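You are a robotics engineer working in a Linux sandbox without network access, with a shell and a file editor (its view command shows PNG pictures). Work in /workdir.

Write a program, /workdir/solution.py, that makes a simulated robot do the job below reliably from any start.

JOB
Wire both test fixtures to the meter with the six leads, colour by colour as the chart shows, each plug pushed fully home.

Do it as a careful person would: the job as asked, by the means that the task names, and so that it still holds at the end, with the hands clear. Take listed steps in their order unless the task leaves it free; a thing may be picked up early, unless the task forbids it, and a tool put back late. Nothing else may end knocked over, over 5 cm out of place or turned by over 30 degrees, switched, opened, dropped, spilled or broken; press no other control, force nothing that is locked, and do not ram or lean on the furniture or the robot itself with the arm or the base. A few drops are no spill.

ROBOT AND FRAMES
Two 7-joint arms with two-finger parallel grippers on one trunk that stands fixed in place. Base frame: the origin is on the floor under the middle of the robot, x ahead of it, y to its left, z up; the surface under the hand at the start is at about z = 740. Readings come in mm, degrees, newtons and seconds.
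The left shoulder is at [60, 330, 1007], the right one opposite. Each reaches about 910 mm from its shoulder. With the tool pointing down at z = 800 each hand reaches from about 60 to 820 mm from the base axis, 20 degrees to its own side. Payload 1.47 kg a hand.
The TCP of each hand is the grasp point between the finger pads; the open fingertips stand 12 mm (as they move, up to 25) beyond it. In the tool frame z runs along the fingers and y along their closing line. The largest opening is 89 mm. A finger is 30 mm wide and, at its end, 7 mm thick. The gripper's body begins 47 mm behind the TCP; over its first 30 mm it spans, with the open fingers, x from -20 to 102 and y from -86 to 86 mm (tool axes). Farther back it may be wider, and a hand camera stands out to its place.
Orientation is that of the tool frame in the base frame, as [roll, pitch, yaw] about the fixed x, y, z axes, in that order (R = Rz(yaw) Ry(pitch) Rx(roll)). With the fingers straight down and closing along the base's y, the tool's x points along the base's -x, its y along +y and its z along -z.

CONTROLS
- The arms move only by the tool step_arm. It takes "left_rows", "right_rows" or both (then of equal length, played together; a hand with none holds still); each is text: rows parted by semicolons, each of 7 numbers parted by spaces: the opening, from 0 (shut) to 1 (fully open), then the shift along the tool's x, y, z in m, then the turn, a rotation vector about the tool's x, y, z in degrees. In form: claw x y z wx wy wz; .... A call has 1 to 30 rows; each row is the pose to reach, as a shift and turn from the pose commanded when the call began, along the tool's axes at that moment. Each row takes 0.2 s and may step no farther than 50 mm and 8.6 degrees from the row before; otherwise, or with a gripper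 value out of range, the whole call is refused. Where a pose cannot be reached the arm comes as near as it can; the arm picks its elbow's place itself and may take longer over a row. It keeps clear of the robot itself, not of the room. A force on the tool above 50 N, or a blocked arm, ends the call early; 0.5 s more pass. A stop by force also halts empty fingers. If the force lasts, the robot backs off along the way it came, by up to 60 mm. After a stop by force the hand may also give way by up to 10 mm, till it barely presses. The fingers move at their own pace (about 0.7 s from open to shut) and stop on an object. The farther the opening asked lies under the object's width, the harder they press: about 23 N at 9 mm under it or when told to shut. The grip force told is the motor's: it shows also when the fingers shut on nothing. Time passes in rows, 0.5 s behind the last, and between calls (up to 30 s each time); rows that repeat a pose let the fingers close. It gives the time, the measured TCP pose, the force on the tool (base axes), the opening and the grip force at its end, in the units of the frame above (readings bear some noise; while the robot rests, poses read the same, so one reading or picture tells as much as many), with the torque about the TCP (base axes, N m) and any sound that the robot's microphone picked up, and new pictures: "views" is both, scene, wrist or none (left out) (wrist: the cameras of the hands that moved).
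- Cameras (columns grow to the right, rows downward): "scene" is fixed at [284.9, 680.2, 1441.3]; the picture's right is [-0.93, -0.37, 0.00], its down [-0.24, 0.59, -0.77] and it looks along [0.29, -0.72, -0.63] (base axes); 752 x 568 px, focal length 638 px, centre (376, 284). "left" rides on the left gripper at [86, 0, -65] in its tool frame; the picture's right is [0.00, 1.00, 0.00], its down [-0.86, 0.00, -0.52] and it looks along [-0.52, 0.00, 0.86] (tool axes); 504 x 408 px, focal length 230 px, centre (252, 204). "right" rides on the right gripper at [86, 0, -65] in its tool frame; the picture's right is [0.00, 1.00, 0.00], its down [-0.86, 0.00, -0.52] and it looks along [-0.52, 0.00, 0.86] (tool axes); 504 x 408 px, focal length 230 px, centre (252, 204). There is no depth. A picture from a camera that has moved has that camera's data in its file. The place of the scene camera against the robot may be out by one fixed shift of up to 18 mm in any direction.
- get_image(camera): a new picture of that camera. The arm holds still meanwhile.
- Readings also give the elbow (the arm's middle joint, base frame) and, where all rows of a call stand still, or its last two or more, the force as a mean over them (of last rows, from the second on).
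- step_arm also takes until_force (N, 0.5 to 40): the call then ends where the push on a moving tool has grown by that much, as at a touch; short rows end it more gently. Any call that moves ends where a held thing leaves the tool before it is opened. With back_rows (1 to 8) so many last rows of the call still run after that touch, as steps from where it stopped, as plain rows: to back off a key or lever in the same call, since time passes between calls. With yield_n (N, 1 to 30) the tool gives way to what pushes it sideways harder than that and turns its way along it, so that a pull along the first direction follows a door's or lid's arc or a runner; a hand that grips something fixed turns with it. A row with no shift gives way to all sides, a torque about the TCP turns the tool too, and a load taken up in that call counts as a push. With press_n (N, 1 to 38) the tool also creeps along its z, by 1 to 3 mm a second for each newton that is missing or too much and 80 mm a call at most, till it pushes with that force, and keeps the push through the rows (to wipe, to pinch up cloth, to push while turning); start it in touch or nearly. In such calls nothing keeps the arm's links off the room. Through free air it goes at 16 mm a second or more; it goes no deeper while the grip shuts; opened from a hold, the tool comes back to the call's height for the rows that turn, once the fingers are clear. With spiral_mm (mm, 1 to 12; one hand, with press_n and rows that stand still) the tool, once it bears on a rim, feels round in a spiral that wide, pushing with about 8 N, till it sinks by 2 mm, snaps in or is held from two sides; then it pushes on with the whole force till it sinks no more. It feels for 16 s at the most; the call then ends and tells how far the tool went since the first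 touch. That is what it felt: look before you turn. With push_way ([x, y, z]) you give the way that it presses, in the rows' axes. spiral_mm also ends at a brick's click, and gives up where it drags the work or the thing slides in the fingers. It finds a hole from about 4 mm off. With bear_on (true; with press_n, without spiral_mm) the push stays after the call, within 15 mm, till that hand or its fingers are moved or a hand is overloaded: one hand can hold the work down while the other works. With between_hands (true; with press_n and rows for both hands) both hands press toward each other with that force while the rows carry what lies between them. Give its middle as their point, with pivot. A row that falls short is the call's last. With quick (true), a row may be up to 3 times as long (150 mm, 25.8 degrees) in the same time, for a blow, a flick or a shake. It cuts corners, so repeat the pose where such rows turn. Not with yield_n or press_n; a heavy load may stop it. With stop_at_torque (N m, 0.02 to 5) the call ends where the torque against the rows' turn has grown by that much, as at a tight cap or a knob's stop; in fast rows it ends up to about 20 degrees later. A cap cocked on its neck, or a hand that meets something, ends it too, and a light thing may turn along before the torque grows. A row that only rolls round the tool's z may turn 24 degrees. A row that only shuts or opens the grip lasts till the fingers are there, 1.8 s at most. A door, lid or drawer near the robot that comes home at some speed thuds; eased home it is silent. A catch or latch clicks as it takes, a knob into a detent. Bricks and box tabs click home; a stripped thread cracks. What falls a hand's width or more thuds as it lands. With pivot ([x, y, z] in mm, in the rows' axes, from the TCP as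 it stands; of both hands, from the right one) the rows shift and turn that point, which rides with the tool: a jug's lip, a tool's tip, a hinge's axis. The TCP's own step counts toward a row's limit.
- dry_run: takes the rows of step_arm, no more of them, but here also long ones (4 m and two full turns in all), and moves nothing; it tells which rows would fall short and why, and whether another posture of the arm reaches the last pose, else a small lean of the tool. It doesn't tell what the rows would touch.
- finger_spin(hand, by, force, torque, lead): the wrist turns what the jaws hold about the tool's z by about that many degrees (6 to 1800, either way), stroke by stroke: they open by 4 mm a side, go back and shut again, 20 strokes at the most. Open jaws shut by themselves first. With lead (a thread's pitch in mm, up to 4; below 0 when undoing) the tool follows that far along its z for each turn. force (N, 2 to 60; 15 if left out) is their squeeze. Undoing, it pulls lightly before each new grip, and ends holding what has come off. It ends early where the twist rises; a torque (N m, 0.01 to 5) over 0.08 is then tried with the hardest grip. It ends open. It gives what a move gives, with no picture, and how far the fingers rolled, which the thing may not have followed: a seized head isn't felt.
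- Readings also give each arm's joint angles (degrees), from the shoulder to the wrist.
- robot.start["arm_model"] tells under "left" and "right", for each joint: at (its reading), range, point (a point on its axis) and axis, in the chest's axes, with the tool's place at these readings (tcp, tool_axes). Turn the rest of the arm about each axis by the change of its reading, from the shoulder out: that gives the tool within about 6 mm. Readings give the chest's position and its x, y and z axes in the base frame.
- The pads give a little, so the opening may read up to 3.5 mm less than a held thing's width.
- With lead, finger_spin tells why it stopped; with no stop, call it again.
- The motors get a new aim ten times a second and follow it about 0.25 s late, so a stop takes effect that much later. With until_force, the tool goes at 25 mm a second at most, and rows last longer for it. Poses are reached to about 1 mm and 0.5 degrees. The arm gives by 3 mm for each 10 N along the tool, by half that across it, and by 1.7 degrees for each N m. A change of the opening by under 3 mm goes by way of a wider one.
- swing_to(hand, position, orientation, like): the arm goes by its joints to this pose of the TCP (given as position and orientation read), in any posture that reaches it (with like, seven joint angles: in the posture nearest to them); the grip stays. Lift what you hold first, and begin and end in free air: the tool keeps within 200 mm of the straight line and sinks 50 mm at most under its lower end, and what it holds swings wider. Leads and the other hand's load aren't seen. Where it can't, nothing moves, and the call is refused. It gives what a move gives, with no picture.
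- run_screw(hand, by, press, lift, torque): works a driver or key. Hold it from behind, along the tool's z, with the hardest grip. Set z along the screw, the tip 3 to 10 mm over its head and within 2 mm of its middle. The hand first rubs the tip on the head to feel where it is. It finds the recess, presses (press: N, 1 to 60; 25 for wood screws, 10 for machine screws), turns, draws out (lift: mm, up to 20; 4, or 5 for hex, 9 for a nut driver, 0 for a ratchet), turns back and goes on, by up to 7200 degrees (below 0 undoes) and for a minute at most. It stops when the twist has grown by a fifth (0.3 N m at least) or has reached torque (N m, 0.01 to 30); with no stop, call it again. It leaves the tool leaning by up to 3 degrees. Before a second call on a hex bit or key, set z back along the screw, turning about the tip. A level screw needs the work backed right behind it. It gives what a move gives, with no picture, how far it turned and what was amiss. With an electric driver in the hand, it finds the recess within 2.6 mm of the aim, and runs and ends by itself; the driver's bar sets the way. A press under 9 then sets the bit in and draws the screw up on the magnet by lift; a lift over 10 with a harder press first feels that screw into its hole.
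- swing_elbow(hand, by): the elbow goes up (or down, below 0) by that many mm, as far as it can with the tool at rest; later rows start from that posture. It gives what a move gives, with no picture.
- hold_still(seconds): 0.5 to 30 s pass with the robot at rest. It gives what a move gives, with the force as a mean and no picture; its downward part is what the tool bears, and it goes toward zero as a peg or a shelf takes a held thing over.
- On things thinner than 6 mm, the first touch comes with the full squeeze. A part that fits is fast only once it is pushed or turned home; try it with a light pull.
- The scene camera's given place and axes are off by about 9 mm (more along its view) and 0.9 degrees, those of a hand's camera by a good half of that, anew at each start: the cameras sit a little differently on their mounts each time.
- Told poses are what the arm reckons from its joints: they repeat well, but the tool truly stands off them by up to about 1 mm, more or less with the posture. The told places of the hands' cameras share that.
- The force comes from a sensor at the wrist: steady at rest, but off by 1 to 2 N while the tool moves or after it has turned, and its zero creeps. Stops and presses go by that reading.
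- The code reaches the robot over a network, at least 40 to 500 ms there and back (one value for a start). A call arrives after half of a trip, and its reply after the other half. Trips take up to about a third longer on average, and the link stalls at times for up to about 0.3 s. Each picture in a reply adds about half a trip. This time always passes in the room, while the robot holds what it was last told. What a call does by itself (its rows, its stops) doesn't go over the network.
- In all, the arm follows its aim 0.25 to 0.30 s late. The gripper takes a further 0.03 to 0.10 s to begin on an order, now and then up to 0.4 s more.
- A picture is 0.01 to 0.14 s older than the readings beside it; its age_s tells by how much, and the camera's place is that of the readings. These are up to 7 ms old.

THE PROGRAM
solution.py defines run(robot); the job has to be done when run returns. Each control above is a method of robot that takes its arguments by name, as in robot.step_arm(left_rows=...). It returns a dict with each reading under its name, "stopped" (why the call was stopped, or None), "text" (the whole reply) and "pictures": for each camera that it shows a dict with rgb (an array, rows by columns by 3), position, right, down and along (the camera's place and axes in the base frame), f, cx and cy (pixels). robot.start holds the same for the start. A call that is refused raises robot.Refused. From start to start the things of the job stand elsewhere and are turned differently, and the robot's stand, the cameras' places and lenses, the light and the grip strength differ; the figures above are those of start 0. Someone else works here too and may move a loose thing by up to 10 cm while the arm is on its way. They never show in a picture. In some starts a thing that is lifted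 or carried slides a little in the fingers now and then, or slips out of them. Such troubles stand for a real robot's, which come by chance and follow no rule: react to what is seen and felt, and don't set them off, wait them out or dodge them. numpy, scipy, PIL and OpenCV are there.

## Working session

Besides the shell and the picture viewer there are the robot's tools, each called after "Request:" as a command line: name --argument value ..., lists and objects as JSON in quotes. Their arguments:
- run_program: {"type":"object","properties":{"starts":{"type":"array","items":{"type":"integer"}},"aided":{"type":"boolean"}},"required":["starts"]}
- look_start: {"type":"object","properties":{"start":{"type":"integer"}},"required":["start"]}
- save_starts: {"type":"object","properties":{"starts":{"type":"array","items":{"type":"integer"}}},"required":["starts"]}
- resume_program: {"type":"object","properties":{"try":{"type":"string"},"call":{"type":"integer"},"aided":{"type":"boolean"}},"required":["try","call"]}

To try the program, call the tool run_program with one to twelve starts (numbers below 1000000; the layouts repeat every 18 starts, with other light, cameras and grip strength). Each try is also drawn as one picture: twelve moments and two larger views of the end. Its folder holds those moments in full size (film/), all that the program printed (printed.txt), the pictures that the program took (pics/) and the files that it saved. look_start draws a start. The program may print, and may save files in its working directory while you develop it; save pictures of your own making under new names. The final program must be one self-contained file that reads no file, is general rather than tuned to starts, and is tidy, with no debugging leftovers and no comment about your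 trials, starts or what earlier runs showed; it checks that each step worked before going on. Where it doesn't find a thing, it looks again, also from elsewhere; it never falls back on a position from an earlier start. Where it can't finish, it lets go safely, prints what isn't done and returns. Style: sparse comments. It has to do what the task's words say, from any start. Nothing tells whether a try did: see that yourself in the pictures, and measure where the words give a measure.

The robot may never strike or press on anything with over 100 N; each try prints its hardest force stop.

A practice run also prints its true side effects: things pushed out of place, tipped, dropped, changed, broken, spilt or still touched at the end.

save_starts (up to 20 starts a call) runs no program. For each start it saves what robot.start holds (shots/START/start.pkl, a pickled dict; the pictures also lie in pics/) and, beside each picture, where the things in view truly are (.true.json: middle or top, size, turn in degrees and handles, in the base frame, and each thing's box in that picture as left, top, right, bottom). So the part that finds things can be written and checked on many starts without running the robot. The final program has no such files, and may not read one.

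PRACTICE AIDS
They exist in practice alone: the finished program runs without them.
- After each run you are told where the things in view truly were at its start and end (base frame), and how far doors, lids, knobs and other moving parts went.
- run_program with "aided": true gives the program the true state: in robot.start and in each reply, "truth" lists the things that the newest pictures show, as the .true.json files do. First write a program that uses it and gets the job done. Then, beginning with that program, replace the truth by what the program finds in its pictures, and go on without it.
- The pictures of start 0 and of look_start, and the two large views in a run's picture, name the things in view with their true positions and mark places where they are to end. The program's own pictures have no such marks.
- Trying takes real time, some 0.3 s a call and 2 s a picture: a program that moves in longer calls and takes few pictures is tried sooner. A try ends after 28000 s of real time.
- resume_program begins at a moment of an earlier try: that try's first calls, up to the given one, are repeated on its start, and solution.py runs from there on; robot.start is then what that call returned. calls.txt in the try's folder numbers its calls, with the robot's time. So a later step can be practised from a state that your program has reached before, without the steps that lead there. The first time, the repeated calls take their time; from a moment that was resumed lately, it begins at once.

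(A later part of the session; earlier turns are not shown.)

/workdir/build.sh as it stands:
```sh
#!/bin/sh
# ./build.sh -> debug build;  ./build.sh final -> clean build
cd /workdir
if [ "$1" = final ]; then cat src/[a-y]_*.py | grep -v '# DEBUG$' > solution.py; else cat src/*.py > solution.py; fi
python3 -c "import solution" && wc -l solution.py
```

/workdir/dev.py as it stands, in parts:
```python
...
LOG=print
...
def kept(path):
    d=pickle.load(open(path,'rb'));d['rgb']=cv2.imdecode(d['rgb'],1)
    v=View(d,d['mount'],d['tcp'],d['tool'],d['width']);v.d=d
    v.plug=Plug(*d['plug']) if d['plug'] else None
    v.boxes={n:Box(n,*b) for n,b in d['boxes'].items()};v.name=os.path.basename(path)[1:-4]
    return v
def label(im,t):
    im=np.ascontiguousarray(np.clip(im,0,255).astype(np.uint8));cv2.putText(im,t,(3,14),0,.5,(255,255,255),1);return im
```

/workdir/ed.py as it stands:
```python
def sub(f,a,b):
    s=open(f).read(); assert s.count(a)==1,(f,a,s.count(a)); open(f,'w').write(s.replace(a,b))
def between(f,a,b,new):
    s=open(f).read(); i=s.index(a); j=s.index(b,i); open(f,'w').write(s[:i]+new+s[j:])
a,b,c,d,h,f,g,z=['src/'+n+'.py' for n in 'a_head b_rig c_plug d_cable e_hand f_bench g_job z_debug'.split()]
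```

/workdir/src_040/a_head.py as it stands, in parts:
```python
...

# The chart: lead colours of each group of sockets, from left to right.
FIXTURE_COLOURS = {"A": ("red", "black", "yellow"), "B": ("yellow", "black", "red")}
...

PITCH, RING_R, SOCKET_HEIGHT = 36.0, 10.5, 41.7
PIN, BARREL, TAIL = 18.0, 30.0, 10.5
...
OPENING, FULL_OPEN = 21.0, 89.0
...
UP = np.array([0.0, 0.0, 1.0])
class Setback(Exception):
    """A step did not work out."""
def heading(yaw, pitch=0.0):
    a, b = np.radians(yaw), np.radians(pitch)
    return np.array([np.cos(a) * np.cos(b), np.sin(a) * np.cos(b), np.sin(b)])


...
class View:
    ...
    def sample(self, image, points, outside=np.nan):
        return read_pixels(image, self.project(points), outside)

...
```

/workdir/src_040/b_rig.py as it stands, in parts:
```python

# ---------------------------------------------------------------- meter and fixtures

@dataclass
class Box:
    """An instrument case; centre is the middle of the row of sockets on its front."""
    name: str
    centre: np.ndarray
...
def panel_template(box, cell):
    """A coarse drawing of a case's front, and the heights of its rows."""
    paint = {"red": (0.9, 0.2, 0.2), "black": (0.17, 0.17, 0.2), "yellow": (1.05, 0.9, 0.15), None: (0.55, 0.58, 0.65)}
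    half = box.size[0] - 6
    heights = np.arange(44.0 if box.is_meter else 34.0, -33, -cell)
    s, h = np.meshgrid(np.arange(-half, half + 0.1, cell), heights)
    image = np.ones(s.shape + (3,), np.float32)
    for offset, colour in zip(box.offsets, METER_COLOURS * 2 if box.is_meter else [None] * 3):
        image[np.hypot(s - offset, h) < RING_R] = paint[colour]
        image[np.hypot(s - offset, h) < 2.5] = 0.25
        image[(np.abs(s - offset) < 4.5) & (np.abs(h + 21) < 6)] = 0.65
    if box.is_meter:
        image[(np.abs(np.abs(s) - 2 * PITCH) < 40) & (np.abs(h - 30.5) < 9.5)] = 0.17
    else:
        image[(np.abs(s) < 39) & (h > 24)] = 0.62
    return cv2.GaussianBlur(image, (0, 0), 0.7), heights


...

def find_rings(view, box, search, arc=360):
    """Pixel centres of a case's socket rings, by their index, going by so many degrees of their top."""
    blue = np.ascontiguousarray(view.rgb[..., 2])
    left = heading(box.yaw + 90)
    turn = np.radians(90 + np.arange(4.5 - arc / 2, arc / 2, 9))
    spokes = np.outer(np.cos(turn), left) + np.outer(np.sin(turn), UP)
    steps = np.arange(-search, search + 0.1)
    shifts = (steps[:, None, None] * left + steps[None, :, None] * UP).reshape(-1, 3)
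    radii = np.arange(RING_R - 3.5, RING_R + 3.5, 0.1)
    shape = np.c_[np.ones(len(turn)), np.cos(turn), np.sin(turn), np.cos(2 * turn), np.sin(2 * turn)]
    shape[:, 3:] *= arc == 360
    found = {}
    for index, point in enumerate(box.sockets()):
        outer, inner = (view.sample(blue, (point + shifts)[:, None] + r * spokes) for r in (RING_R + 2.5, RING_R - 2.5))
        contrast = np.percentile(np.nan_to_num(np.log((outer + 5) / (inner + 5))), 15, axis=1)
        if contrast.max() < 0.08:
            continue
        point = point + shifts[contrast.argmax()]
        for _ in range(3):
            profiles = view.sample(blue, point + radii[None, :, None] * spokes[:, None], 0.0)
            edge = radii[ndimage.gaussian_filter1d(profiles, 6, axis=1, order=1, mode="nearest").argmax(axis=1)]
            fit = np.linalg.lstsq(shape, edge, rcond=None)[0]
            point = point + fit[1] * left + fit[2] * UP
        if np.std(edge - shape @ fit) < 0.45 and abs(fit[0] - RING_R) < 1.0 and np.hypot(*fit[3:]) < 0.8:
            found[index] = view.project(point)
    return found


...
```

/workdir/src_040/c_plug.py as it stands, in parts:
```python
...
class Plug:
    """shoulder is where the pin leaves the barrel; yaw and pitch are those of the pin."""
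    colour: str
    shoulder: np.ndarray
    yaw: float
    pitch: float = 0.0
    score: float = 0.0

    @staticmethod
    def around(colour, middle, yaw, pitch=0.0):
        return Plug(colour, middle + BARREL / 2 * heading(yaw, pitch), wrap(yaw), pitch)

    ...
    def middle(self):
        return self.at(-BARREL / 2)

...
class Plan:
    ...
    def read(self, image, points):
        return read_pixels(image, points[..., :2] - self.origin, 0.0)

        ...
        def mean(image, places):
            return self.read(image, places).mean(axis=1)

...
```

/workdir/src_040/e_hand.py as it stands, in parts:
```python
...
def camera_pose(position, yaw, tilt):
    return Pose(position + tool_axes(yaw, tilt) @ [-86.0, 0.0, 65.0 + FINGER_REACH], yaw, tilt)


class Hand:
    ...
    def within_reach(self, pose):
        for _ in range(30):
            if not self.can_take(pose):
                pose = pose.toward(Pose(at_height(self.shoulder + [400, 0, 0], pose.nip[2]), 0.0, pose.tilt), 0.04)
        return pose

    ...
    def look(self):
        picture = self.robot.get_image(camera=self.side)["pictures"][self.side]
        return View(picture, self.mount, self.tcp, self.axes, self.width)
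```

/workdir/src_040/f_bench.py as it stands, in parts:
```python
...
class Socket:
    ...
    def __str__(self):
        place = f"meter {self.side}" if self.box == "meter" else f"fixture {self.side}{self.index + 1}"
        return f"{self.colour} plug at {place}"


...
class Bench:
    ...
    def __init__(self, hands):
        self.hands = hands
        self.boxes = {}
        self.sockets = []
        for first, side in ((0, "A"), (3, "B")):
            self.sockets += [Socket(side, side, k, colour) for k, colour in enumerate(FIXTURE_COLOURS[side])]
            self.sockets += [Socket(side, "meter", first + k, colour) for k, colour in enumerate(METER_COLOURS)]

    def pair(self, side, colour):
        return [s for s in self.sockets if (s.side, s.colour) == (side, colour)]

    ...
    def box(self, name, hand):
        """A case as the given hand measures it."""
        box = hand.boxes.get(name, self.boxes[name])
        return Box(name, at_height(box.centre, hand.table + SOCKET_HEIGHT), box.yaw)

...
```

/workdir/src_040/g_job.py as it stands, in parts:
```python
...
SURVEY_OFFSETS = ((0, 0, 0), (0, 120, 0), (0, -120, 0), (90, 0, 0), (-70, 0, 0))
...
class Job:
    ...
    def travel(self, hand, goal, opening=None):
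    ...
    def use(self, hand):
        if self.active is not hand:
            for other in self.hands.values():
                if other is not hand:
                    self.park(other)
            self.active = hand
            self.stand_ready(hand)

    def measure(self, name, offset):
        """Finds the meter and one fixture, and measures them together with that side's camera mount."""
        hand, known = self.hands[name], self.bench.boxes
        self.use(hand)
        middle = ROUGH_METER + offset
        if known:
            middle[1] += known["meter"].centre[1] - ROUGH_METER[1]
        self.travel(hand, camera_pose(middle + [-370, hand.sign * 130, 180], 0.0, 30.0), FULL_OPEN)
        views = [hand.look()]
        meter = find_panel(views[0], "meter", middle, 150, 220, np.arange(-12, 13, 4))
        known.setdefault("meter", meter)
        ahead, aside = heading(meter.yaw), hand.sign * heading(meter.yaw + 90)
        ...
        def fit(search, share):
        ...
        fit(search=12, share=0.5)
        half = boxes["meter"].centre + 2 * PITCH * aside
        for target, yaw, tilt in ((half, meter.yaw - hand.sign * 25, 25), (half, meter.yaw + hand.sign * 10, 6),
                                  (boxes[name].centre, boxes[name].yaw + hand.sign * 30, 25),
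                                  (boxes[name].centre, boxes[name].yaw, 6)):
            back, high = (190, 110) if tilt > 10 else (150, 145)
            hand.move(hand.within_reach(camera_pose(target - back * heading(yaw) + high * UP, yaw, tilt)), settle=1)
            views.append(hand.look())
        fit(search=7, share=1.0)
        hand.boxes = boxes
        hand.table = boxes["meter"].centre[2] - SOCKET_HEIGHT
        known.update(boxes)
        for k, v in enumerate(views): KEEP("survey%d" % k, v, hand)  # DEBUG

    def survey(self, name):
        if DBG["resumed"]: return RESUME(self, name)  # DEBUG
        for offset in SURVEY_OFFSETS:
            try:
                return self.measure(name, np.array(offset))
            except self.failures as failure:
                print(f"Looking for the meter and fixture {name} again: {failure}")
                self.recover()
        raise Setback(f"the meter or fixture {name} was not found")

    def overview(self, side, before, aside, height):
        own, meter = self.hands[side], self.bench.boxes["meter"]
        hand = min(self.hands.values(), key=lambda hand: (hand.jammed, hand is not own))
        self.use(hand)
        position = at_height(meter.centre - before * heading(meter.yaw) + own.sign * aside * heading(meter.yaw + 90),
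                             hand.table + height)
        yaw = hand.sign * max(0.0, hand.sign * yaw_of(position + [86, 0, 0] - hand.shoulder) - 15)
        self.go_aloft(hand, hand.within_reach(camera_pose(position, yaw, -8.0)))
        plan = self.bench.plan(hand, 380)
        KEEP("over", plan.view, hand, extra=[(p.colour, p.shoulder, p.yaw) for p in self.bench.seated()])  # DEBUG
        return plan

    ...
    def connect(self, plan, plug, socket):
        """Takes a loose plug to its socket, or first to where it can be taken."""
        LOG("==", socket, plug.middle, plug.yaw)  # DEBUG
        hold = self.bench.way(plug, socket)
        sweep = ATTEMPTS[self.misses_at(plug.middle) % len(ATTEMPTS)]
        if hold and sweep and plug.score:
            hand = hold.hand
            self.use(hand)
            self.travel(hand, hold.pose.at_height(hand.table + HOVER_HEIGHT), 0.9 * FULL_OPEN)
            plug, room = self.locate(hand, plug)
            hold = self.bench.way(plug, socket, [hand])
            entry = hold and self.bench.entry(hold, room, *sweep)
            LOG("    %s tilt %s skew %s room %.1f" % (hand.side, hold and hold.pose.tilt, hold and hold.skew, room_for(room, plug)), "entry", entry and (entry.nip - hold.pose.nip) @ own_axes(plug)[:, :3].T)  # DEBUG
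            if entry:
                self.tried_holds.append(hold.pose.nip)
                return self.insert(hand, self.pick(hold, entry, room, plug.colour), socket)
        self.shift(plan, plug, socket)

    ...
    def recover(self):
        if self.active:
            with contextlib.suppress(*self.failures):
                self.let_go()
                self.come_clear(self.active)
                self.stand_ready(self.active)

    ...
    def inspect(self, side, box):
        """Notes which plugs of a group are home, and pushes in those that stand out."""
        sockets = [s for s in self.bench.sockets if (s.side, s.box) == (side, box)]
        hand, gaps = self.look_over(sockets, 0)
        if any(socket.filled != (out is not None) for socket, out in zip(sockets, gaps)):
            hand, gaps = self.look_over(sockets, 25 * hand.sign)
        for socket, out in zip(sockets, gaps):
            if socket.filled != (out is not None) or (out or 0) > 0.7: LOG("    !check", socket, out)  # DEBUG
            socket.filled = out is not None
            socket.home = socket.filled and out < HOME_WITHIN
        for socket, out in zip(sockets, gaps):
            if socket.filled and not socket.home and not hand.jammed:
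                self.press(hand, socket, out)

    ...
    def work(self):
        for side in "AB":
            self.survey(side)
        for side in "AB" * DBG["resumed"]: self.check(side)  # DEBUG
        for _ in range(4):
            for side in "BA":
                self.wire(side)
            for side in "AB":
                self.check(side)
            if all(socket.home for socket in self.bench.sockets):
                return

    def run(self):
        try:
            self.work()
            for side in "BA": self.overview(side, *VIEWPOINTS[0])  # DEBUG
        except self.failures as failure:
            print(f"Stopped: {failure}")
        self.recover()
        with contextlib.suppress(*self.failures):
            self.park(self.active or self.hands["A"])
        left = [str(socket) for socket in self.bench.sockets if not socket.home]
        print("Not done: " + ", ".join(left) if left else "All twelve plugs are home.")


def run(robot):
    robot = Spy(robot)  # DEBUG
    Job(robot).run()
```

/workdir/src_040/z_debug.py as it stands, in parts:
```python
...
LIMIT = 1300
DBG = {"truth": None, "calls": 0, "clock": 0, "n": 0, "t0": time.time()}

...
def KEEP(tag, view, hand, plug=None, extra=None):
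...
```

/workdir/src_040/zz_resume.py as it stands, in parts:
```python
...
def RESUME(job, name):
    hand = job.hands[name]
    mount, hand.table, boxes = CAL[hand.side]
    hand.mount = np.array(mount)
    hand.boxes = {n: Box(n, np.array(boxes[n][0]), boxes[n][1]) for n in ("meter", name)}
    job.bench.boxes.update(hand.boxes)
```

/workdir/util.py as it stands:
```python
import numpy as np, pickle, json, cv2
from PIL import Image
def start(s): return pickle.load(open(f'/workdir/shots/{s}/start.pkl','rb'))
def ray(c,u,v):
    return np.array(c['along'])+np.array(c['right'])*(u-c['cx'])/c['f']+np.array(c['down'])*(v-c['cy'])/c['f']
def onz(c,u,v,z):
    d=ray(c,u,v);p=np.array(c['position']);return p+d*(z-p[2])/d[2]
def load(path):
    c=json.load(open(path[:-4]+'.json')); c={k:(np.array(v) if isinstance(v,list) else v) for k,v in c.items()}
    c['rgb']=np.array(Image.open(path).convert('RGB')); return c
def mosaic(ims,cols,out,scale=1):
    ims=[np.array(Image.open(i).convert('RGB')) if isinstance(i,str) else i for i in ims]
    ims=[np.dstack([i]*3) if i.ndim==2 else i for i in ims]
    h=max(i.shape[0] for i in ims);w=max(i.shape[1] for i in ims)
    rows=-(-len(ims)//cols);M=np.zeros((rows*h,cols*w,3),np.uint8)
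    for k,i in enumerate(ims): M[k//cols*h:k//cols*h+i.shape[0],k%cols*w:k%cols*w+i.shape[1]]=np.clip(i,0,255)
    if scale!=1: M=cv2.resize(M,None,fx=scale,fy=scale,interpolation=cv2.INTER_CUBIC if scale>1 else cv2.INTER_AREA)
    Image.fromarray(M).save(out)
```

```bash
cd /workdir && cat dev.py | head -50 && cat > t34.py <<'E'
from dev import *
ims=[]
for run in ('040_start260','040_start252','040_start267'):
    for f in sorted(glob.glob('runs/%s/v*_survey0.pkl'%run)):
        v=kept(f);ims.append(label(v.rgb[::-1,::-1][:260],run[-3:]+v.name))
mosaic(ims,2,'tmp/a.png',1.2)
E
python3 t34.py; ls runs/*/v*_survey0.pkl | wc -l
```

```text
import glob,time,sys,os
from util import *
for f in sorted(glob.glob('/workdir/src/[a-g]_*.py')): exec(compile(open(f).read(),f,'exec'))
LOG=print
np.set_printoptions(precision=1,suppress=True,linewidth=200)
CAM=np.array([[0,1,0],[-.857,0,-.515],[-.515,0,.857]]).T
def mkview(path,mount=np.zeros(6),width=89):
    c=load(path);R=np.array([c['right'],c['down'],c['along']]).T@CAM.T
    return View(c,mount,c['position']-R@[86,0,-65],R,width)
def draw(view,plugs,k=2):
    im=cv2.resize(view.rgb,None,fx=k,fy=k,interpolation=cv2.INTER_CUBIC).clip(0,255).astype(np.uint8)
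    for p in plugs:
        for u in (view.project(p.place(outline(view,p)[0]))+.5)*k-.5: cv2.circle(im,tuple(map(int,u.round())),0 if k<3 else 1,(0,255,0),-1)
        cv2.putText(im,'%s%.2f'%(p.colour[0],p.score),tuple(map(int,view.project(p.at(35))*k)),0,.45,(255,255,255),1)
    return im
def kept(path):
    d=pickle.load(open(path,'rb'));d['rgb']=cv2.imdecode(d['rgb'],1)
    v=View(d,d['mount'],d['tcp'],d['tool'],d['width']);v.d=d
    v.plug=Plug(*d['plug']) if d['plug'] else None
    v.boxes={n:Box(n,*b) for n,b in d['boxes'].items()};v.name=os.path.basename(path)[1:-4]
    return v
def label(im,t):
    im=np.ascontiguousarray(np.clip(im,0,255).astype(np.uint8));cv2.putText(im,t,(3,14),0,.5,(255,255,255),1);return im
276
```

View /workdir/tmp/a.png

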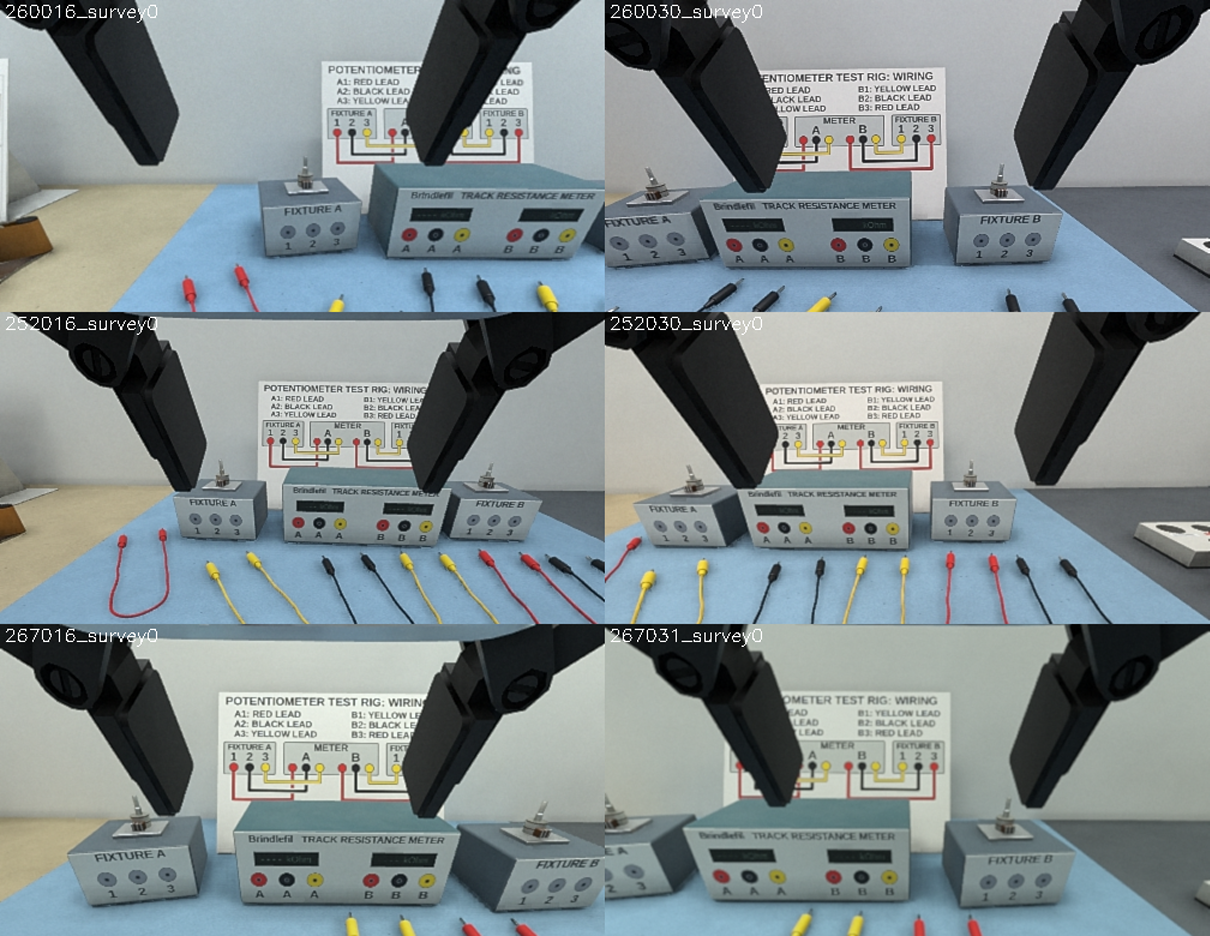

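```bash
cd /workdir && cat > t34.py <<'E'
from dev import *
ims=[];D=float(sys.argv[1])
for run in ('040_start260','040_start252','040_start262','040_start256'):
    for f in sorted(glob.glob('runs/%s/v*_survey[01].pkl'%run)):
        v=kept(f);m=v.boxes['meter']
        P=m.centre+D*heading(m.yaw)+np.arange(220,-220,-1.)[None,:,None]*heading(m.yaw+90)+np.arange(260,20,-1.)[:,None,None]*UP
        ims.append(label(v.sample(v.rgb,P,0),run[-3:]+v.name))
mosaic(ims,4,'tmp/a.png',.75)
E
python3 t34.py 200
```

```text
(no output)
```

View /workdir/tmp/a.png

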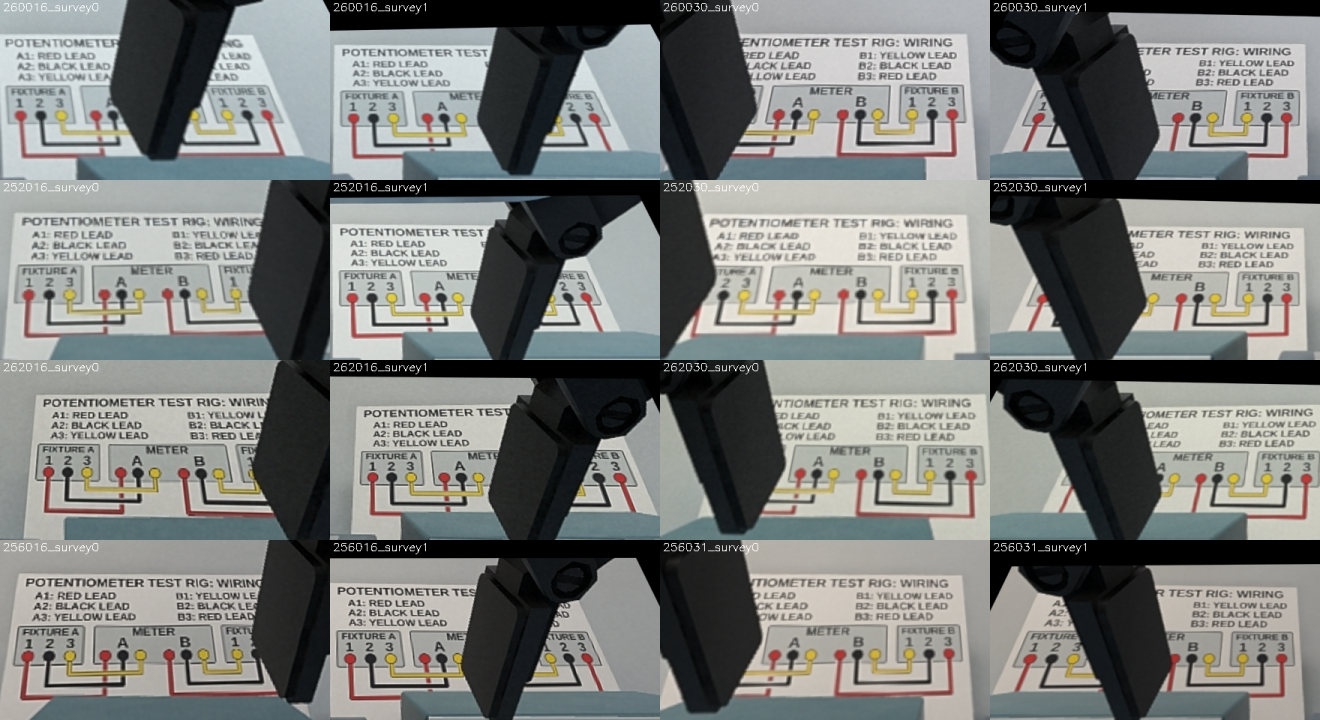

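```bash
cd /workdir && python3 - <<'E'
from ed import *
between(a,'# The chart: lead','PITCH, RING_R','''# The colours of each group of the meter's sockets, from left to right.
METER_COLOURS = ("red", "black", "yellow")

''')
sub(b,'''meter and fixtures

''','''meter, fixtures and chart

PAINT = {"red": (0.9, 0.2, 0.2), "black": (0.17, 0.17, 0.2), "yellow": (1.05, 0.9, 0.15), None: (0.55, 0.58, 0.65)}
# The chart draws the sockets as a row of dots: how far right of its middle, for a fixture and then for the meter.
CHART_DOTS = {"A": (-172, -145, -118, -70, -45, -20), "B": (118, 145, 172, 20, 45, 70)}
CHART_BEHIND_METER = 215.0


''')
between(b,'    paint = {','    half = box.size','')
sub(b,'paint[colour]','PAINT[colour]')
sub(b,'''def find_rings(''','''def chart_template(side, colours):
    """One side of the chart's row of dots, 1 mm to the cell, if the fixture had these colours."""
    dots = CHART_DOTS[side]
    s, h = np.meshgrid(np.arange(min(dots) - 12, max(dots) + 13), np.arange(-12, 10))
    image = np.ones(s.shape + (3,), np.float32)
    for place, colour in zip(dots, colours + METER_COLOURS):
        image[(np.hypot(s - place, h) < 7.5) | (np.abs(s - place) < 3) & (h < 0)] = PAINT[colour]
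    return cv2.GaussianBlur(image, (0, 0), 2)


def read_chart(views, meter, side):
    """The lead colours that the chart gives for a fixture's sockets, from left to right."""
    foot = meter.centre + CHART_BEHIND_METER * heading(meter.yaw)
    board = foot + np.outer(np.arange(-300, 300), heading(meter.yaw - 90)) + np.arange(50, 170)[:, None, None] * UP
    seen = np.vstack([view.sample(view.rgb, board, 0.0) for view in views])
    *_, (second, _), (score, colours) = sorted(
        (cv2.matchTemplate(seen, chart_template(side, order), cv2.TM_CCOEFF_NORMED).max(), order)
        for order in itertools.permutations(METER_COLOURS))
    LOG("chart", side, colours, "%.2f" % score, "%.2f" % second)  # DEBUG
    if score < max(0.6, second + 0.03):
        raise Setback("the chart could not be read")
    return colours


def find_rings(''')
between(f,'''        place = f"meter''','''

@dataclass
class Hold''','''        return f"meter {self.side} {self.colour}" if self.box == "meter" else f"fixture {self.side}{self.index + 1}"
''')
sub(f,'''    colour: str
    filled''','''    colour: str = None
    filled''')
sub(f,'[Socket(side, side, k, colour) for k, colour in enumerate(FIXTURE_COLOURS[side])]','[Socket(side, side, k) for k in range(3)]')
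sub(f,'''    def pair(self''','''    def group(self, side, box):
        return [s for s in self.sockets if (s.side, s.box) == (side, box)]

    def pair(self''')
sub(g,'sockets = [s for s in self.bench.sockets if (s.side, s.box) == (side, box)]','sockets = self.bench.group(side, box)')
sub(g,'''        fit(search=7, share=1.0)
''','''        fit(search=7, share=1.0)
        for socket, colour in zip(self.bench.group(name, name), read_chart(views[:3], boxes["meter"], name)):
            socket.colour = colour
''')
sub(g,'''"""Finds the meter and one fixture, and measures them together with that side's camera mount."""''','''"""Measures the meter, one fixture and that side's camera mount together, and reads that side of the chart."""''')
sub(g,'LOG("==", socket,','LOG("==", socket.colour, socket,')
sub(g,'f"Looking for the meter and fixture {name} again: {failure}"','f"Surveying side {name} again: {failure}"')
sub(g,'f"the meter or fixture {name} was not found"','f"the meter, the chart or fixture {name} was not found"')
sub(g,'"Not done: " + ','"Not done, no plug is home at: " + ')
E
grep -n FIXTURE_COL src/*; cat > t35.py <<'E'
exec(open('dev.py').read())
from multiprocessing import Pool
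def one(f):
    global LOG
    out=[];LOG=lambda *a:out.append(a)
    try: vs=[kept(f.replace('survey0','survey%d'%k)) for k in range(3)]
    except Exception: return None
    side='A' if vs[0].d['side']=='left' else 'B';t=time.process_time()
    for sel in ([0,1,2],[0],[1],[2]):
        try: read_chart([vs[k] for k in sel],vs[0].boxes['meter'],side)
        except Setback: pass
    ok={'A':("red", "black", "yellow"),'B':("yellow", "black", "red")}[side]
    return [(o[2]==ok,float(o[3]),float(o[3])-float(o[4]),side=='A',time.process_time()-t) for o in out]
fs=sorted(glob.glob('runs/0[1-4]*/v*_survey0.pkl'))
with Pool(4) as p: R=np.array([r for r in p.map(one,fs) if r])
np.set_printoptions(precision=2)
for s in (1,0):
  for k in range(4):
    r=R[R[:,0,3]==s,k];print('AB'[1-s],k,len(r),int(r[:,0].sum()),np.percentile(r[:,1],[0,5,50]),np.percentile(r[:,2],[0,5,50]))
print(R[:,0,4].mean())
E
python3 t35.py
```

```text
A 0 133 133 [0.63 0.71 0.88] [0.04 0.07 0.08]
A 1 133 121 [0.54 0.58 0.88] [0.   0.05 0.08]
A 2 133 114 [0.52 0.58 0.78] [0.   0.   0.08]
A 3 133 91 [0.38 0.45 0.6 ] [0.   0.01 0.06]
B 0 131 131 [0.59 0.79 0.89] [0.05 0.08 0.09]
B 1 131 131 [0.59 0.79 0.89] [0.05 0.08 0.09]
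B 2 131 130 [0.5  0.58 0.78] [0.01 0.06 0.08]
B 3 131 0 [0.44 0.51 0.71] [0.   0.02 0.07]
0.3017235546136363
```

```bash
cd /workdir && cat > t36.py <<'E'
exec(open('dev.py').read())
from multiprocessing import Pool
def one(f):
    vs=[kept(f.replace('survey0','survey%d'%k)) for k in range(2)];m=vs[0].boxes['meter']
    side='A' if vs[0].d['side']=='left' else 'B'
    ok={'A':("red", "black", "yellow"),'B':("yellow", "black", "red")}[side];o=[]
    for v in vs:
        r=[]
        for D in range(120,420,15):
            board = m.centre+D*heading(m.yaw) + np.outer(np.arange(-400, 400), heading(m.yaw - 90)) + np.arange(20, 200)[:, None, None] * UP
            S=cv2.matchTemplate(v.sample(v.rgb,board,0.),chart_template(side,ok),cv2.TM_CCOEFF_NORMED);i,j=np.unravel_index(S.argmax(),S.shape)
            r.append((S.max(),D,j-400+12-min(CHART_DOTS[side]),i+32))
        o.append('%.2f D%d s%d h%d'%max(r))
    return side+' '+' | '.join(o)
for L in range(18):
    run=[r for r in sorted(glob.glob('runs/0[2-4]*_start*')) if r.split('start')[1].isdigit() and int(r.split('start')[1])%18==L and len(glob.glob(r+'/v*_survey0.pkl'))==2][-1]
    print(L,*map(one,sorted(glob.glob(run+'/v*_survey0.pkl'))))
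E
python3 t36.py
```

```text
0 A 0.90 D315 s90 h96 | 0.84 D225 s-18 h102 B 0.90 D225 s-2 h105 | 0.89 D240 s-1 h102
1 A 0.90 D225 s16 h107 | 0.58 D195 s-88 h104 B 0.58 D210 s33 h104 | 0.58 D210 s33 h102
2 A 0.90 D285 s92 h94 | 0.86 D210 s-16 h102 B 0.92 D210 s0 h107 | 0.75 D225 s1 h102
3 A 0.93 D300 s69 h96 | 0.87 D225 s-32 h102 B 0.90 D210 s-18 h105 | 0.60 D225 s-16 h101
4 A 0.85 D300 s81 h95 | 0.70 D225 s-20 h102 B 0.90 D225 s-7 h105 | 0.76 D225 s-5 h101
5 A 0.84 D300 s97 h95 | 0.80 D210 s-19 h102 B 0.91 D210 s-5 h104 | 0.74 D210 s-1 h102
6 A 0.87 D315 s101 h95 | 0.85 D225 s-20 h102 B 0.85 D225 s-6 h106 | 0.77 D240 s-5 h102
7 A 0.74 D210 s-11 h105 | 0.64 D210 s-11 h101 B 0.94 D210 s6 h105 | 0.80 D210 s9 h102
8 A 0.61 D180 s-124 h109 | 0.89 D225 s-15 h102 B 0.87 D225 s-2 h105 | 0.85 D225 s0 h102
9 A 0.85 D300 s93 h96 | 0.82 D225 s-16 h102 B 0.94 D225 s-3 h105 | 0.87 D225 s0 h102
10 A 0.83 D300 s128 h96 | 0.78 D225 s9 h103 B 0.89 D225 s24 h104 | 0.87 D240 s27 h101
11 A 0.93 D225 s-14 h105 | 0.93 D225 s-12 h102 B 0.91 D225 s4 h104 | 0.86 D240 s5 h101
12 A 0.92 D210 s-18 h105 | 0.76 D225 s-21 h102 B 0.84 D225 s-7 h105 | 0.66 D225 s-4 h102
13 A 0.87 D225 s1 h105 | 0.84 D225 s-6 h102 B 0.91 D225 s9 h105 | 0.88 D240 s10 h102
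14 A 0.85 D300 s146 h97 | 0.53 D225 s30 h102 B 0.91 D210 s43 h105 | 0.87 D225 s47 h102
15 A 0.91 D285 s100 h94 | 0.72 D210 s-9 h102 B 0.94 D210 s6 h105 | 0.76 D210 s9 h102
16 A 0.91 D210 s13 h106 | 0.90 D225 s16 h102 B 0.88 D210 s29 h105 | 0.82 D225 s32 h104
17 A 0.92 D210 s-8 h104 | 0.72 D210 s-9 h102 B 0.93 D210 s5 h104 | 0.91 D210 s8 h102
```

```bash
cd /workdir && python3 - <<'E'
from ed import *
between(b,'# The chart draws','CHART_BEHIND','''# The chart draws the sockets as a row of coloured dots, so far to the right of its middle.
CHART_DOTS = {"A": (-172, -145, -118), "meter": (-70, -45, -20, 20, 45, 70), "B": (118, 145, 172)}
''')
sub(b,'''"""One side of the chart's row of dots, 1 mm to the cell, if the fixture had these colours."""
    dots = CHART_DOTS[side]
''','''"""The chart's dots of the meter and of a fixture with these colours, 1 mm to the cell."""
    dots = CHART_DOTS[side] + CHART_DOTS["meter"]
''')
sub(b,'colours + METER_COLOURS)','colours + 2 * METER_COLOURS)')
sub(b,'def read_chart(views,','def chart_colours(view,')
sub(b,'np.vstack([view.sample(view.rgb, board, 0.0) for view in views])','view.sample(view.rgb, board, 0.0)')
between(g,'        for socket, colour in zip(self.bench.group','        hand.boxes = boxes','')
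between(g,'    def measure(self, name, offset):','        hand, known =','''    def measure(self, name, offset):
        """Finds the meter and one fixture, and measures them together with that side's camera mount."""
        if DBG["resumed"]: return RESUME(self, name)  # DEBUG
''')
between(g,'    def survey(self, name):','    def overview','''    def read_chart(self, offset):
        hand, meter = self.hands["B"], self.bench.boxes["meter"]
        self.use(hand)
        viewpoint = meter.centre - 270 * heading(meter.yaw) + 170 * UP + offset / 2
        self.travel(hand, hand.within_reach(camera_pose(viewpoint, meter.yaw, 32.0)), FULL_OPEN)
        view = hand.look()
        KEEP("chart", view, hand)  # DEBUG
        if DBG.get("chart only"): raise SystemError("chart only")  # DEBUG
        for side in "AB":
            for socket, colour in zip(self.bench.group(side, side), chart_colours(view, meter, side)):
                socket.colour = colour

    def survey(self):
        steps = {f"the meter and fixture {side}": functools.partial(self.measure, side) for side in "AB"}
        for sought, step in (*steps.items(), ("the chart", self.read_chart)):
            for offset in SURVEY_OFFSETS:
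                try:
                    step(np.array(offset))
                    break
                except self.failures as failure:
                    print(f"Looking for {sought} again: {failure}")
                    self.recover()
            else:
                raise Setback(f"{sought} could not be found")

''')
sub(g,'''        for side in "AB":
            self.survey(side)
''','''        self.survey()
''')
sub(z,'"t0": time.time()}','"t0": time.time(), "chart only": True}')
sub(g,'''    Job(robot).run()''','''    if DBG.get("chart only"):  # DEBUG
        with contextlib.suppress(SystemError): Job(robot).run()  # DEBUG
        return  # DEBUG
    Job(robot).run()''')
E
./build.sh
```

```text
1831 solution.py
```

Request:
run_program --starts '[271,273,278,284,285,281]' --aided true

```text
start 271: the program ran to its end; ended at 53 s after 32 calls; force stops 0; side effects: none; picture: runs/041_start271/film.png
truly, at the start (base frame, mm): red test lead middle [379.0, 215.0, 743.0]; red plug middle [502.0, 274.0, 746.0], turned -78.0 degrees; red plug middle [516.0, 211.0, 746.0], turned -78.0 degrees; black test lead middle [372.0, -5.0, 743.0]; black plug middle [508.0, -19.0, 746.0], turned -110.0 degrees; black plug middle [486.0, -80.0, 746.0], turned -110.0 degrees; yellow test lead middle [338.0, 97.0, 743.0]; yellow plug middle [474.0, 105.0, 746.0], turned -100.0 degrees; yellow plug middle [463.0, 42.0, 746.0], turned -100.0 degrees; yellow test lead middle [403.0, -138.0, 743.0]; yellow plug middle [539.0, -128.0, 746.0], turned -99.0 degrees; yellow plug middle [529.0, -191.0, 746.0], turned -99.0 degrees; black test lead middle [399.0, -472.0, 743.0]; black plug middle [513.0, -399.0, 746.0], turned -71.0 degrees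; black plug middle [534.0, -459.0, 746.0], turned -71.0 degrees; red test lead middle [422.0, -242.0, 743.0]
truly, at the end (base frame, mm): red test lead middle [379.0, 215.0, 743.0]; red plug middle [502.0, 274.0, 746.0], turned -78.0 degrees; red plug middle [516.0, 211.0, 746.0], turned -78.0 degrees; black test lead middle [372.0, -5.0, 743.0]; black plug middle [508.0, -19.0, 746.0], turned -110.0 degrees; black plug middle [486.0, -80.0, 746.0], turned -110.0 degrees; yellow test lead middle [338.0, 97.0, 743.0]; yellow plug middle [474.0, 105.0, 746.0], turned -100.0 degrees; yellow plug middle [463.0, 42.0, 746.0], turned -100.0 degrees; yellow test lead middle [403.0, -138.0, 743.0]; yellow plug middle [539.0, -128.0, 746.0], turned -99.0 degrees; yellow plug middle [529.0, -191.0, 746.0], turned -99.0 degrees; black test lead middle [399.0, -472.0, 743.0]; black plug middle [513.0, -399.0, 746.0], turned -71.0 degrees; black plug middle [534.0, -459.0, 746.0], turned -71.0 degrees; red test lead middle [422.0, -242.0, 743.0]

start 273: the program ran to its end; ended at 49 s after 32 calls; force stops 0; side effects: none; picture: runs/041_start273/film.png
truly, at the start (base frame, mm): red test lead middle [498.0, 415.0, 743.0]; red plug middle [629.0, 378.0, 746.0], turned -119.0 degrees; red plug middle [598.0, 322.0, 746.0], turned -119.0 degrees; black test lead middle [506.0, 75.0, 743.0]; black plug middle [633.0, 123.0, 746.0], turned -81.0 degrees; black plug middle [641.0, 59.0, 746.0], turned -88.0 degrees; yellow test lead middle [476.0, 180.0, 743.0]; yellow plug middle [592.0, 250.0, 746.0], turned -72.0 degrees; yellow plug middle [612.0, 189.0, 746.0], turned -72.0 degrees; yellow test lead middle [486.0, 7.0, 743.0]; yellow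 plug middle [622.0, 8.0, 746.0], turned -102.0 degrees; yellow plug middle [607.0, -55.0, 746.0], turned -103.0 degrees; black test lead middle [506.0, -298.0, 743.0]; black plug middle [638.0, -253.0, 746.0], turned -80.0 degrees; black plug middle [638.0, -317.0, 746.0], turned -86.0 degrees; red test lead middle [504.0, -261.0, 743.0]
truly, at the end (base frame, mm): red test lead middle [498.0, 415.0, 743.0]; red plug middle [629.0, 378.0, 746.0], turned -119.0 degrees; red plug middle [598.0, 322.0, 746.0], turned -119.0 degrees; black test lead middle [506.0, 75.0, 743.0]; black plug middle [633.0, 123.0, 746.0], turned -81.0 degrees; black plug middle [641.0, 59.0, 746.0], turned -88.0 degrees; yellow test lead middle [476.0, 180.0, 743.0]; yellow plug middle [592.0, 250.0, 746.0], turned -72.0 degrees; yellow plug middle [612.0, 189.0, 746.0], turned -72.0 degrees; yellow test lead middle [486.0, 7.0, 743.0]; yellow plug middle [622.0, 8.0, 746.0], turned -102.0 degrees; yellow plug middle [607.0, -55.0, 746.0], turned -103.0 degrees; black test lead middle [506.0, -298.0, 743.0]; black plug middle [638.0, -253.0, 746.0], turned -80.0 degrees; black plug middle [638.0, -317.0, 746.0], turned -86.0 degrees; red test lead middle [504.0, -261.0, 743.0]

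start 278: the program ran to its end; ended at 55 s after 32 calls; force stops 0; side effects: none; picture: runs/041_start278/film.png
truly, at the start (base frame, mm): red test lead middle [446.0, 117.0, 743.0]; red plug middle [552.0, 202.0, 746.0], turned -64.0 degrees; red plug middle [580.0, 145.0, 746.0], turned -67.0 degrees; black test lead middle [429.0, -87.0, 743.0]; black plug middle [565.0, -93.0, 746.0], turned -106.0 degrees; black plug middle [547.0, -154.0, 746.0], turned -106.0 degrees; yellow test lead middle [377.0, 54.0, 743.0]; yellow plug middle [511.0, 29.0, 746.0], turned -112.0 degrees; yellow plug middle [484.0, -30.0, 746.0], turned -115.0 degrees; yellow test lead middle [401.0, -194.0, 743.0]; yellow plug middle [535.0, -220.0, 746.0], turned -115.0 degrees; yellow plug middle [508.0, -278.0, 746.0], turned -115.0 degrees; black test lead middle [401.0, -456.0, 743.0]; black plug middle [536.0, -441.0, 746.0], turned -98.0 degrees; black plug middle [528.0, -505.0, 746.0], turned -98.0 degrees; red test lead middle [355.0, -374.0, 743.0]
truly, at the end (base frame, mm): red test lead middle [446.0, 117.0, 743.0]; red plug middle [552.0, 202.0, 746.0], turned -64.0 degrees; red plug middle [580.0, 145.0, 746.0], turned -67.0 degrees; black test lead middle [429.0, -87.0, 743.0]; black plug middle [565.0, -93.0, 746.0], turned -106.0 degrees; black plug middle [547.0, -154.0, 746.0], turned -106.0 degrees; yellow test lead middle [377.0, 54.0, 743.0]; yellow plug middle [511.0, 29.0, 746.0], turned -112.0 degrees; yellow plug middle [484.0, -30.0, 746.0], turned -115.0 degrees; yellow test lead middle [401.0, -194.0, 743.0]; yellow plug middle [535.0, -220.0, 746.0], turned -115.0 degrees; yellow plug middle [508.0, -278.0, 746.0],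 turned -115.0 degrees; black test lead middle [401.0, -456.0, 743.0]; black plug middle [536.0, -441.0, 746.0], turned -98.0 degrees; black plug middle [528.0, -505.0, 746.0], turned -98.0 degrees; red test lead middle [355.0, -374.0, 743.0]

start 284: the program ran to its end; ended at 53 s after 32 calls; force stops 0; side effects: none; picture: runs/041_start284/film.png
truly, at the start (base frame, mm): red test lead middle [467.0, 272.0, 744.0]; red plug middle [572.0, 359.0, 746.0], turned -64.0 degrees; red plug middle [599.0, 302.0, 746.0], turned -64.0 degrees; black test lead middle [472.0, 61.0, 743.0]; black plug middle [606.0, 87.0, 746.0], turned -92.0 degrees; black plug middle [601.0, 23.0, 746.0], turned -96.0 degrees; yellow test lead middle [533.0, 267.0, 743.0]; yellow plug middle [663.0, 223.0, 746.0], turned -125.0 degrees; yellow plug middle [626.0, 169.0, 746.0], turned -117.0 degrees; yellow test lead middle [490.0, -29.0, 743.0]; yellow plug middle [620.0, -29.0, 746.0], turned -106.0 degrees; yellow plug middle [616.0, -91.0, 746.0], turned -111.0 degrees; black test lead middle [388.0, -188.0, 739.0]; black plug middle [524.0, -178.0, 746.0], turned -99.0 degrees; black plug middle [513.0, -241.0, 746.0], turned -100.0 degrees; red test lead middle [512.0, -236.0, 743.0]
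truly, at the end (base frame, mm): red test lead middle [467.0, 272.0, 744.0]; red plug middle [572.0, 359.0, 746.0], turned -64.0 degrees; red plug middle [599.0, 302.0, 746.0], turned -64.0 degrees; black test lead middle [472.0, 61.0, 743.0]; black plug middle [606.0, 87.0, 746.0], turned -92.0 degrees; black plug middle [601.0, 23.0, 746.0], turned -96.0 degrees; yellow test lead middle [533.0, 267.0, 743.0]; yellow plug middle [663.0, 223.0, 746.0], turned -125.0 degrees; yellow plug middle [626.0, 169.0, 746.0], turned -117.0 degrees; yellow test lead middle [490.0, -29.0, 743.0]; yellow plug middle [620.0, -29.0, 746.0], turned -106.0 degrees; yellow plug middle [616.0, -91.0, 746.0], turned -111.0 degrees; black plug middle [524.0, -178.0, 746.0], turned -99.0 degrees; red test lead middle [512.0, -236.0, 743.0]; red plug middle [620.0, -153.0, 746.0], turned -66.0 degrees; red plug middle [646.0, -212.0, 746.0], turned -66.0 degrees

start 285: the program ran to its end; ended at 49 s after 33 calls; force stops 0; side effects: none; picture: runs/041_start285/film.png
truly, at the start (base frame, mm): red test lead middle [338.0, 383.0, 743.0]; red plug middle [472.0, 406.0, 746.0], turned -94.0 degrees; red plug middle [467.0, 342.0, 746.0], turned -94.0 degrees; black test lead middle [321.0, 96.0, 743.0]; black plug middle [456.0, 115.0, 746.0], turned -96.0 degrees; black plug middle [449.0, 51.0, 746.0], turned -96.0 degrees; yellow test lead middle [346.0, 190.0, 743.0]; yellow plug middle [479.0, 218.0, 746.0], turned -92.0 degrees; yellow plug middle [477.0, 154.0, 746.0], turned -92.0 degrees; yellow test lead middle [401.0, -17.0, 743.0]; yellow plug middle [535.0, 8.0, 746.0], turned -93.0 degrees; yellow plug middle [531.0, -56.0, 746.0], turned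 -93.0 degrees; black test lead middle [316.0, -273.0, 743.0]; black plug middle [451.0, -255.0, 746.0], turned -96.0 degrees; black plug middle [445.0, -318.0, 746.0], turned -96.0 degrees; red test lead middle [393.0, -161.0, 743.0]
truly, at the end (base frame, mm): red test lead middle [338.0, 383.0, 743.0]; red plug middle [472.0, 406.0, 746.0], turned -94.0 degrees; red plug middle [467.0, 342.0, 746.0], turned -94.0 degrees; black test lead middle [321.0, 96.0, 743.0]; black plug middle [456.0, 115.0, 746.0], turned -96.0 degrees; black plug middle [449.0, 51.0, 746.0], turned -96.0 degrees; yellow test lead middle [346.0, 190.0, 743.0]; yellow plug middle [479.0, 218.0, 746.0], turned -92.0 degrees; yellow plug middle [477.0, 154.0, 746.0], turned -92.0 degrees; yellow test lead middle [401.0, -17.0, 743.0]; yellow plug middle [535.0, 8.0, 746.0], turned -93.0 degrees; yellow plug middle [531.0, -56.0, 746.0], turned -93.0 degrees; black test lead middle [316.0, -273.0, 743.0]; black plug middle [451.0, -255.0, 746.0], turned -96.0 degrees; black plug middle [445.0, -318.0, 746.0], turned -96.0 degrees; red test lead middle [393.0, -161.0, 743.0]

start 281: the program ran to its end; ended at 54 s after 32 calls; force stops 0; side effects: none; picture: runs/041_start281/film.png
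truly, at the start (base frame, mm): red test lead middle [510.0, 110.0, 743.0]; red plug middle [623.0, 186.0, 746.0], turned -69.0 degrees; red plug middle [645.0, 126.0, 746.0], turned -69.0 degrees; black test lead middle [510.0, -178.0, 744.0]; black plug middle [616.0, -91.0, 746.0], turned -67.0 degrees; black plug middle [642.0, -149.0, 746.0], turned -67.0 degrees; yellow test lead middle [463.0, 35.0, 743.0]; yellow plug middle [595.0, 28.0, 746.0], turned -104.0 degrees; yellow plug middle [586.0, -32.0, 746.0], turned -107.0 degrees; yellow test lead middle [511.0, -209.0, 744.0]; yellow plug middle [646.0, -224.0, 746.0], turned -110.0 degrees; yellow plug middle [625.0, -284.0, 746.0], turned -106.0 degrees; black test lead middle [439.0, -518.0, 743.0]; black plug middle [569.0, -477.0, 746.0], turned -86.0 degrees; black plug middle [573.0, -541.0, 746.0], turned -86.0 degrees; red test lead middle [521.0, -329.0, 743.0]
truly, at the end (base frame, mm): red test lead middle [510.0, 110.0, 743.0]; red plug middle [623.0, 186.0, 746.0], turned -69.0 degrees; red plug middle [645.0, 126.0, 746.0], turned -69.0 degrees; black test lead middle [510.0, -178.0, 744.0]; black plug middle [616.0, -91.0, 746.0], turned -67.0 degrees; black plug middle [642.0, -149.0, 746.0], turned -67.0 degrees; yellow test lead middle [463.0, 35.0, 743.0]; yellow plug middle [595.0, 28.0, 746.0], turned -104.0 degrees; yellow plug middle [586.0, -32.0, 746.0], turned -107.0 degrees; yellow test lead middle [511.0, -209.0, 744.0]; yellow plug middle [646.0, -224.0, 746.0], turned -110.0 degrees; yellow plug middle [625.0, -284.0, 746.0], turned -106.0 degrees; black test lead middle [439.0, -518.0, 743.0]; black plug middle [569.0, -477.0, 746.0], turned -86.0 degrees; black plug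 middle [573.0, -541.0, 746.0], turned -86.0 degrees; red test lead middle [521.0, -329.0, 743.0]
```

```bash
cd /workdir && cat > t37.py <<'E'
from dev import *
ims=[]
for f in sorted(glob.glob('runs/041*/v*_chart.pkl')):
    v=kept(f);m=v.boxes['meter']
    board = m.centre+215*heading(m.yaw) + np.outer(np.arange(-300, 300), heading(m.yaw - 90)) + np.arange(170,50,-1)[:, None, None] * UP
    im=v.sample(v.rgb,board,0.);ims.append(label(im,f[14:17]))
    g=cv2.GaussianBlur(im[...,2],(0,0),3.5)[58:72];mn=g.min(0)
    pk=[k for k in range(5,595) if mn[k]==mn[k-5:k+6].min() and mn[k]<.75*mn[max(k-14,0):k+14].max()]
    print(np.array(pk)-300,np.diff(pk),112-g.argmin(0)[pk])
    for s in 'AB':
        try: chart_colours(v,m,s)
        except Setback: pass
mosaic(ims,2,'tmp/a.png',1)
E
python3 t37.py
```

```text
[-272 -240 -137 -111  -86  -41  -18    5   44   68   92  141  170  284] [ 32 103  26  25  45  23  23  39  24  24  49  29 114] [112 102 108 107 107 106 106 105 105 104 103 103 103 106]
chart A ('red', 'black', 'yellow') 0.59 0.57
chart B ('yellow', 'black', 'red') 0.73 0.70
[-260 -168 -140  -92  -68  -44   -4   20   43   90  118  145  229  258] [92 28 48 24 24 40 24 23 47 28 27 84 29] [ 99 105 105 105 106 106 106 106 106 107 107 107 106 112]
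chart A ('black', 'red', 'yellow') 0.77 0.75
chart B ('yellow', 'black', 'red') 0.84 0.79
[-221 -150 -122  -74  -51  -27   13   36   60  107  134  161  238] [71 28 48 23 24 40 23 24 47 27 27 77] [112 105 105 105 105 105 105 105 105 105 106 106 112]
chart A ('black', 'red', 'yellow') 0.70 0.67
chart B ('yellow', 'black', 'red') 0.81 0.76
[-270 -165 -138 -111  -66  -43  -20   19   42   65  112  139  167  265] [105  27  27  45  23  23  39  23  23  47  27  28  98] [ 99 106 106 106 106 106 106 106 106 105 105 105 105 104]
chart A ('red', 'black', 'yellow') 0.67 0.63
chart B ('yellow', 'black', 'red') 0.73 0.68
[-264 -239 -126 -100  -73  -28   -5   19   58   82  106  155  242  259] [ 25 113  26  27  45  23  24  39  24  24  49  87  17] [108  99 106 106 105 105 105 104 104 104 103 102 107  99]
chart A ('red', 'black', 'yellow') 0.65 0.61
chart B ('yellow', 'red', 'black') 0.62 0.61
[-263 -237 -145 -117  -68  -44  -20   20   44   69  117  145  173  268] [26 92 28 49 24 24 40 24 25 48 28 28 95] [112 110 102 102 102 102 102 102 103 102 102 103 103 103]
chart A ('red', 'black', 'yellow') 0.83 0.78
chart B ('yellow', 'black', 'red') 0.90 0.84
```

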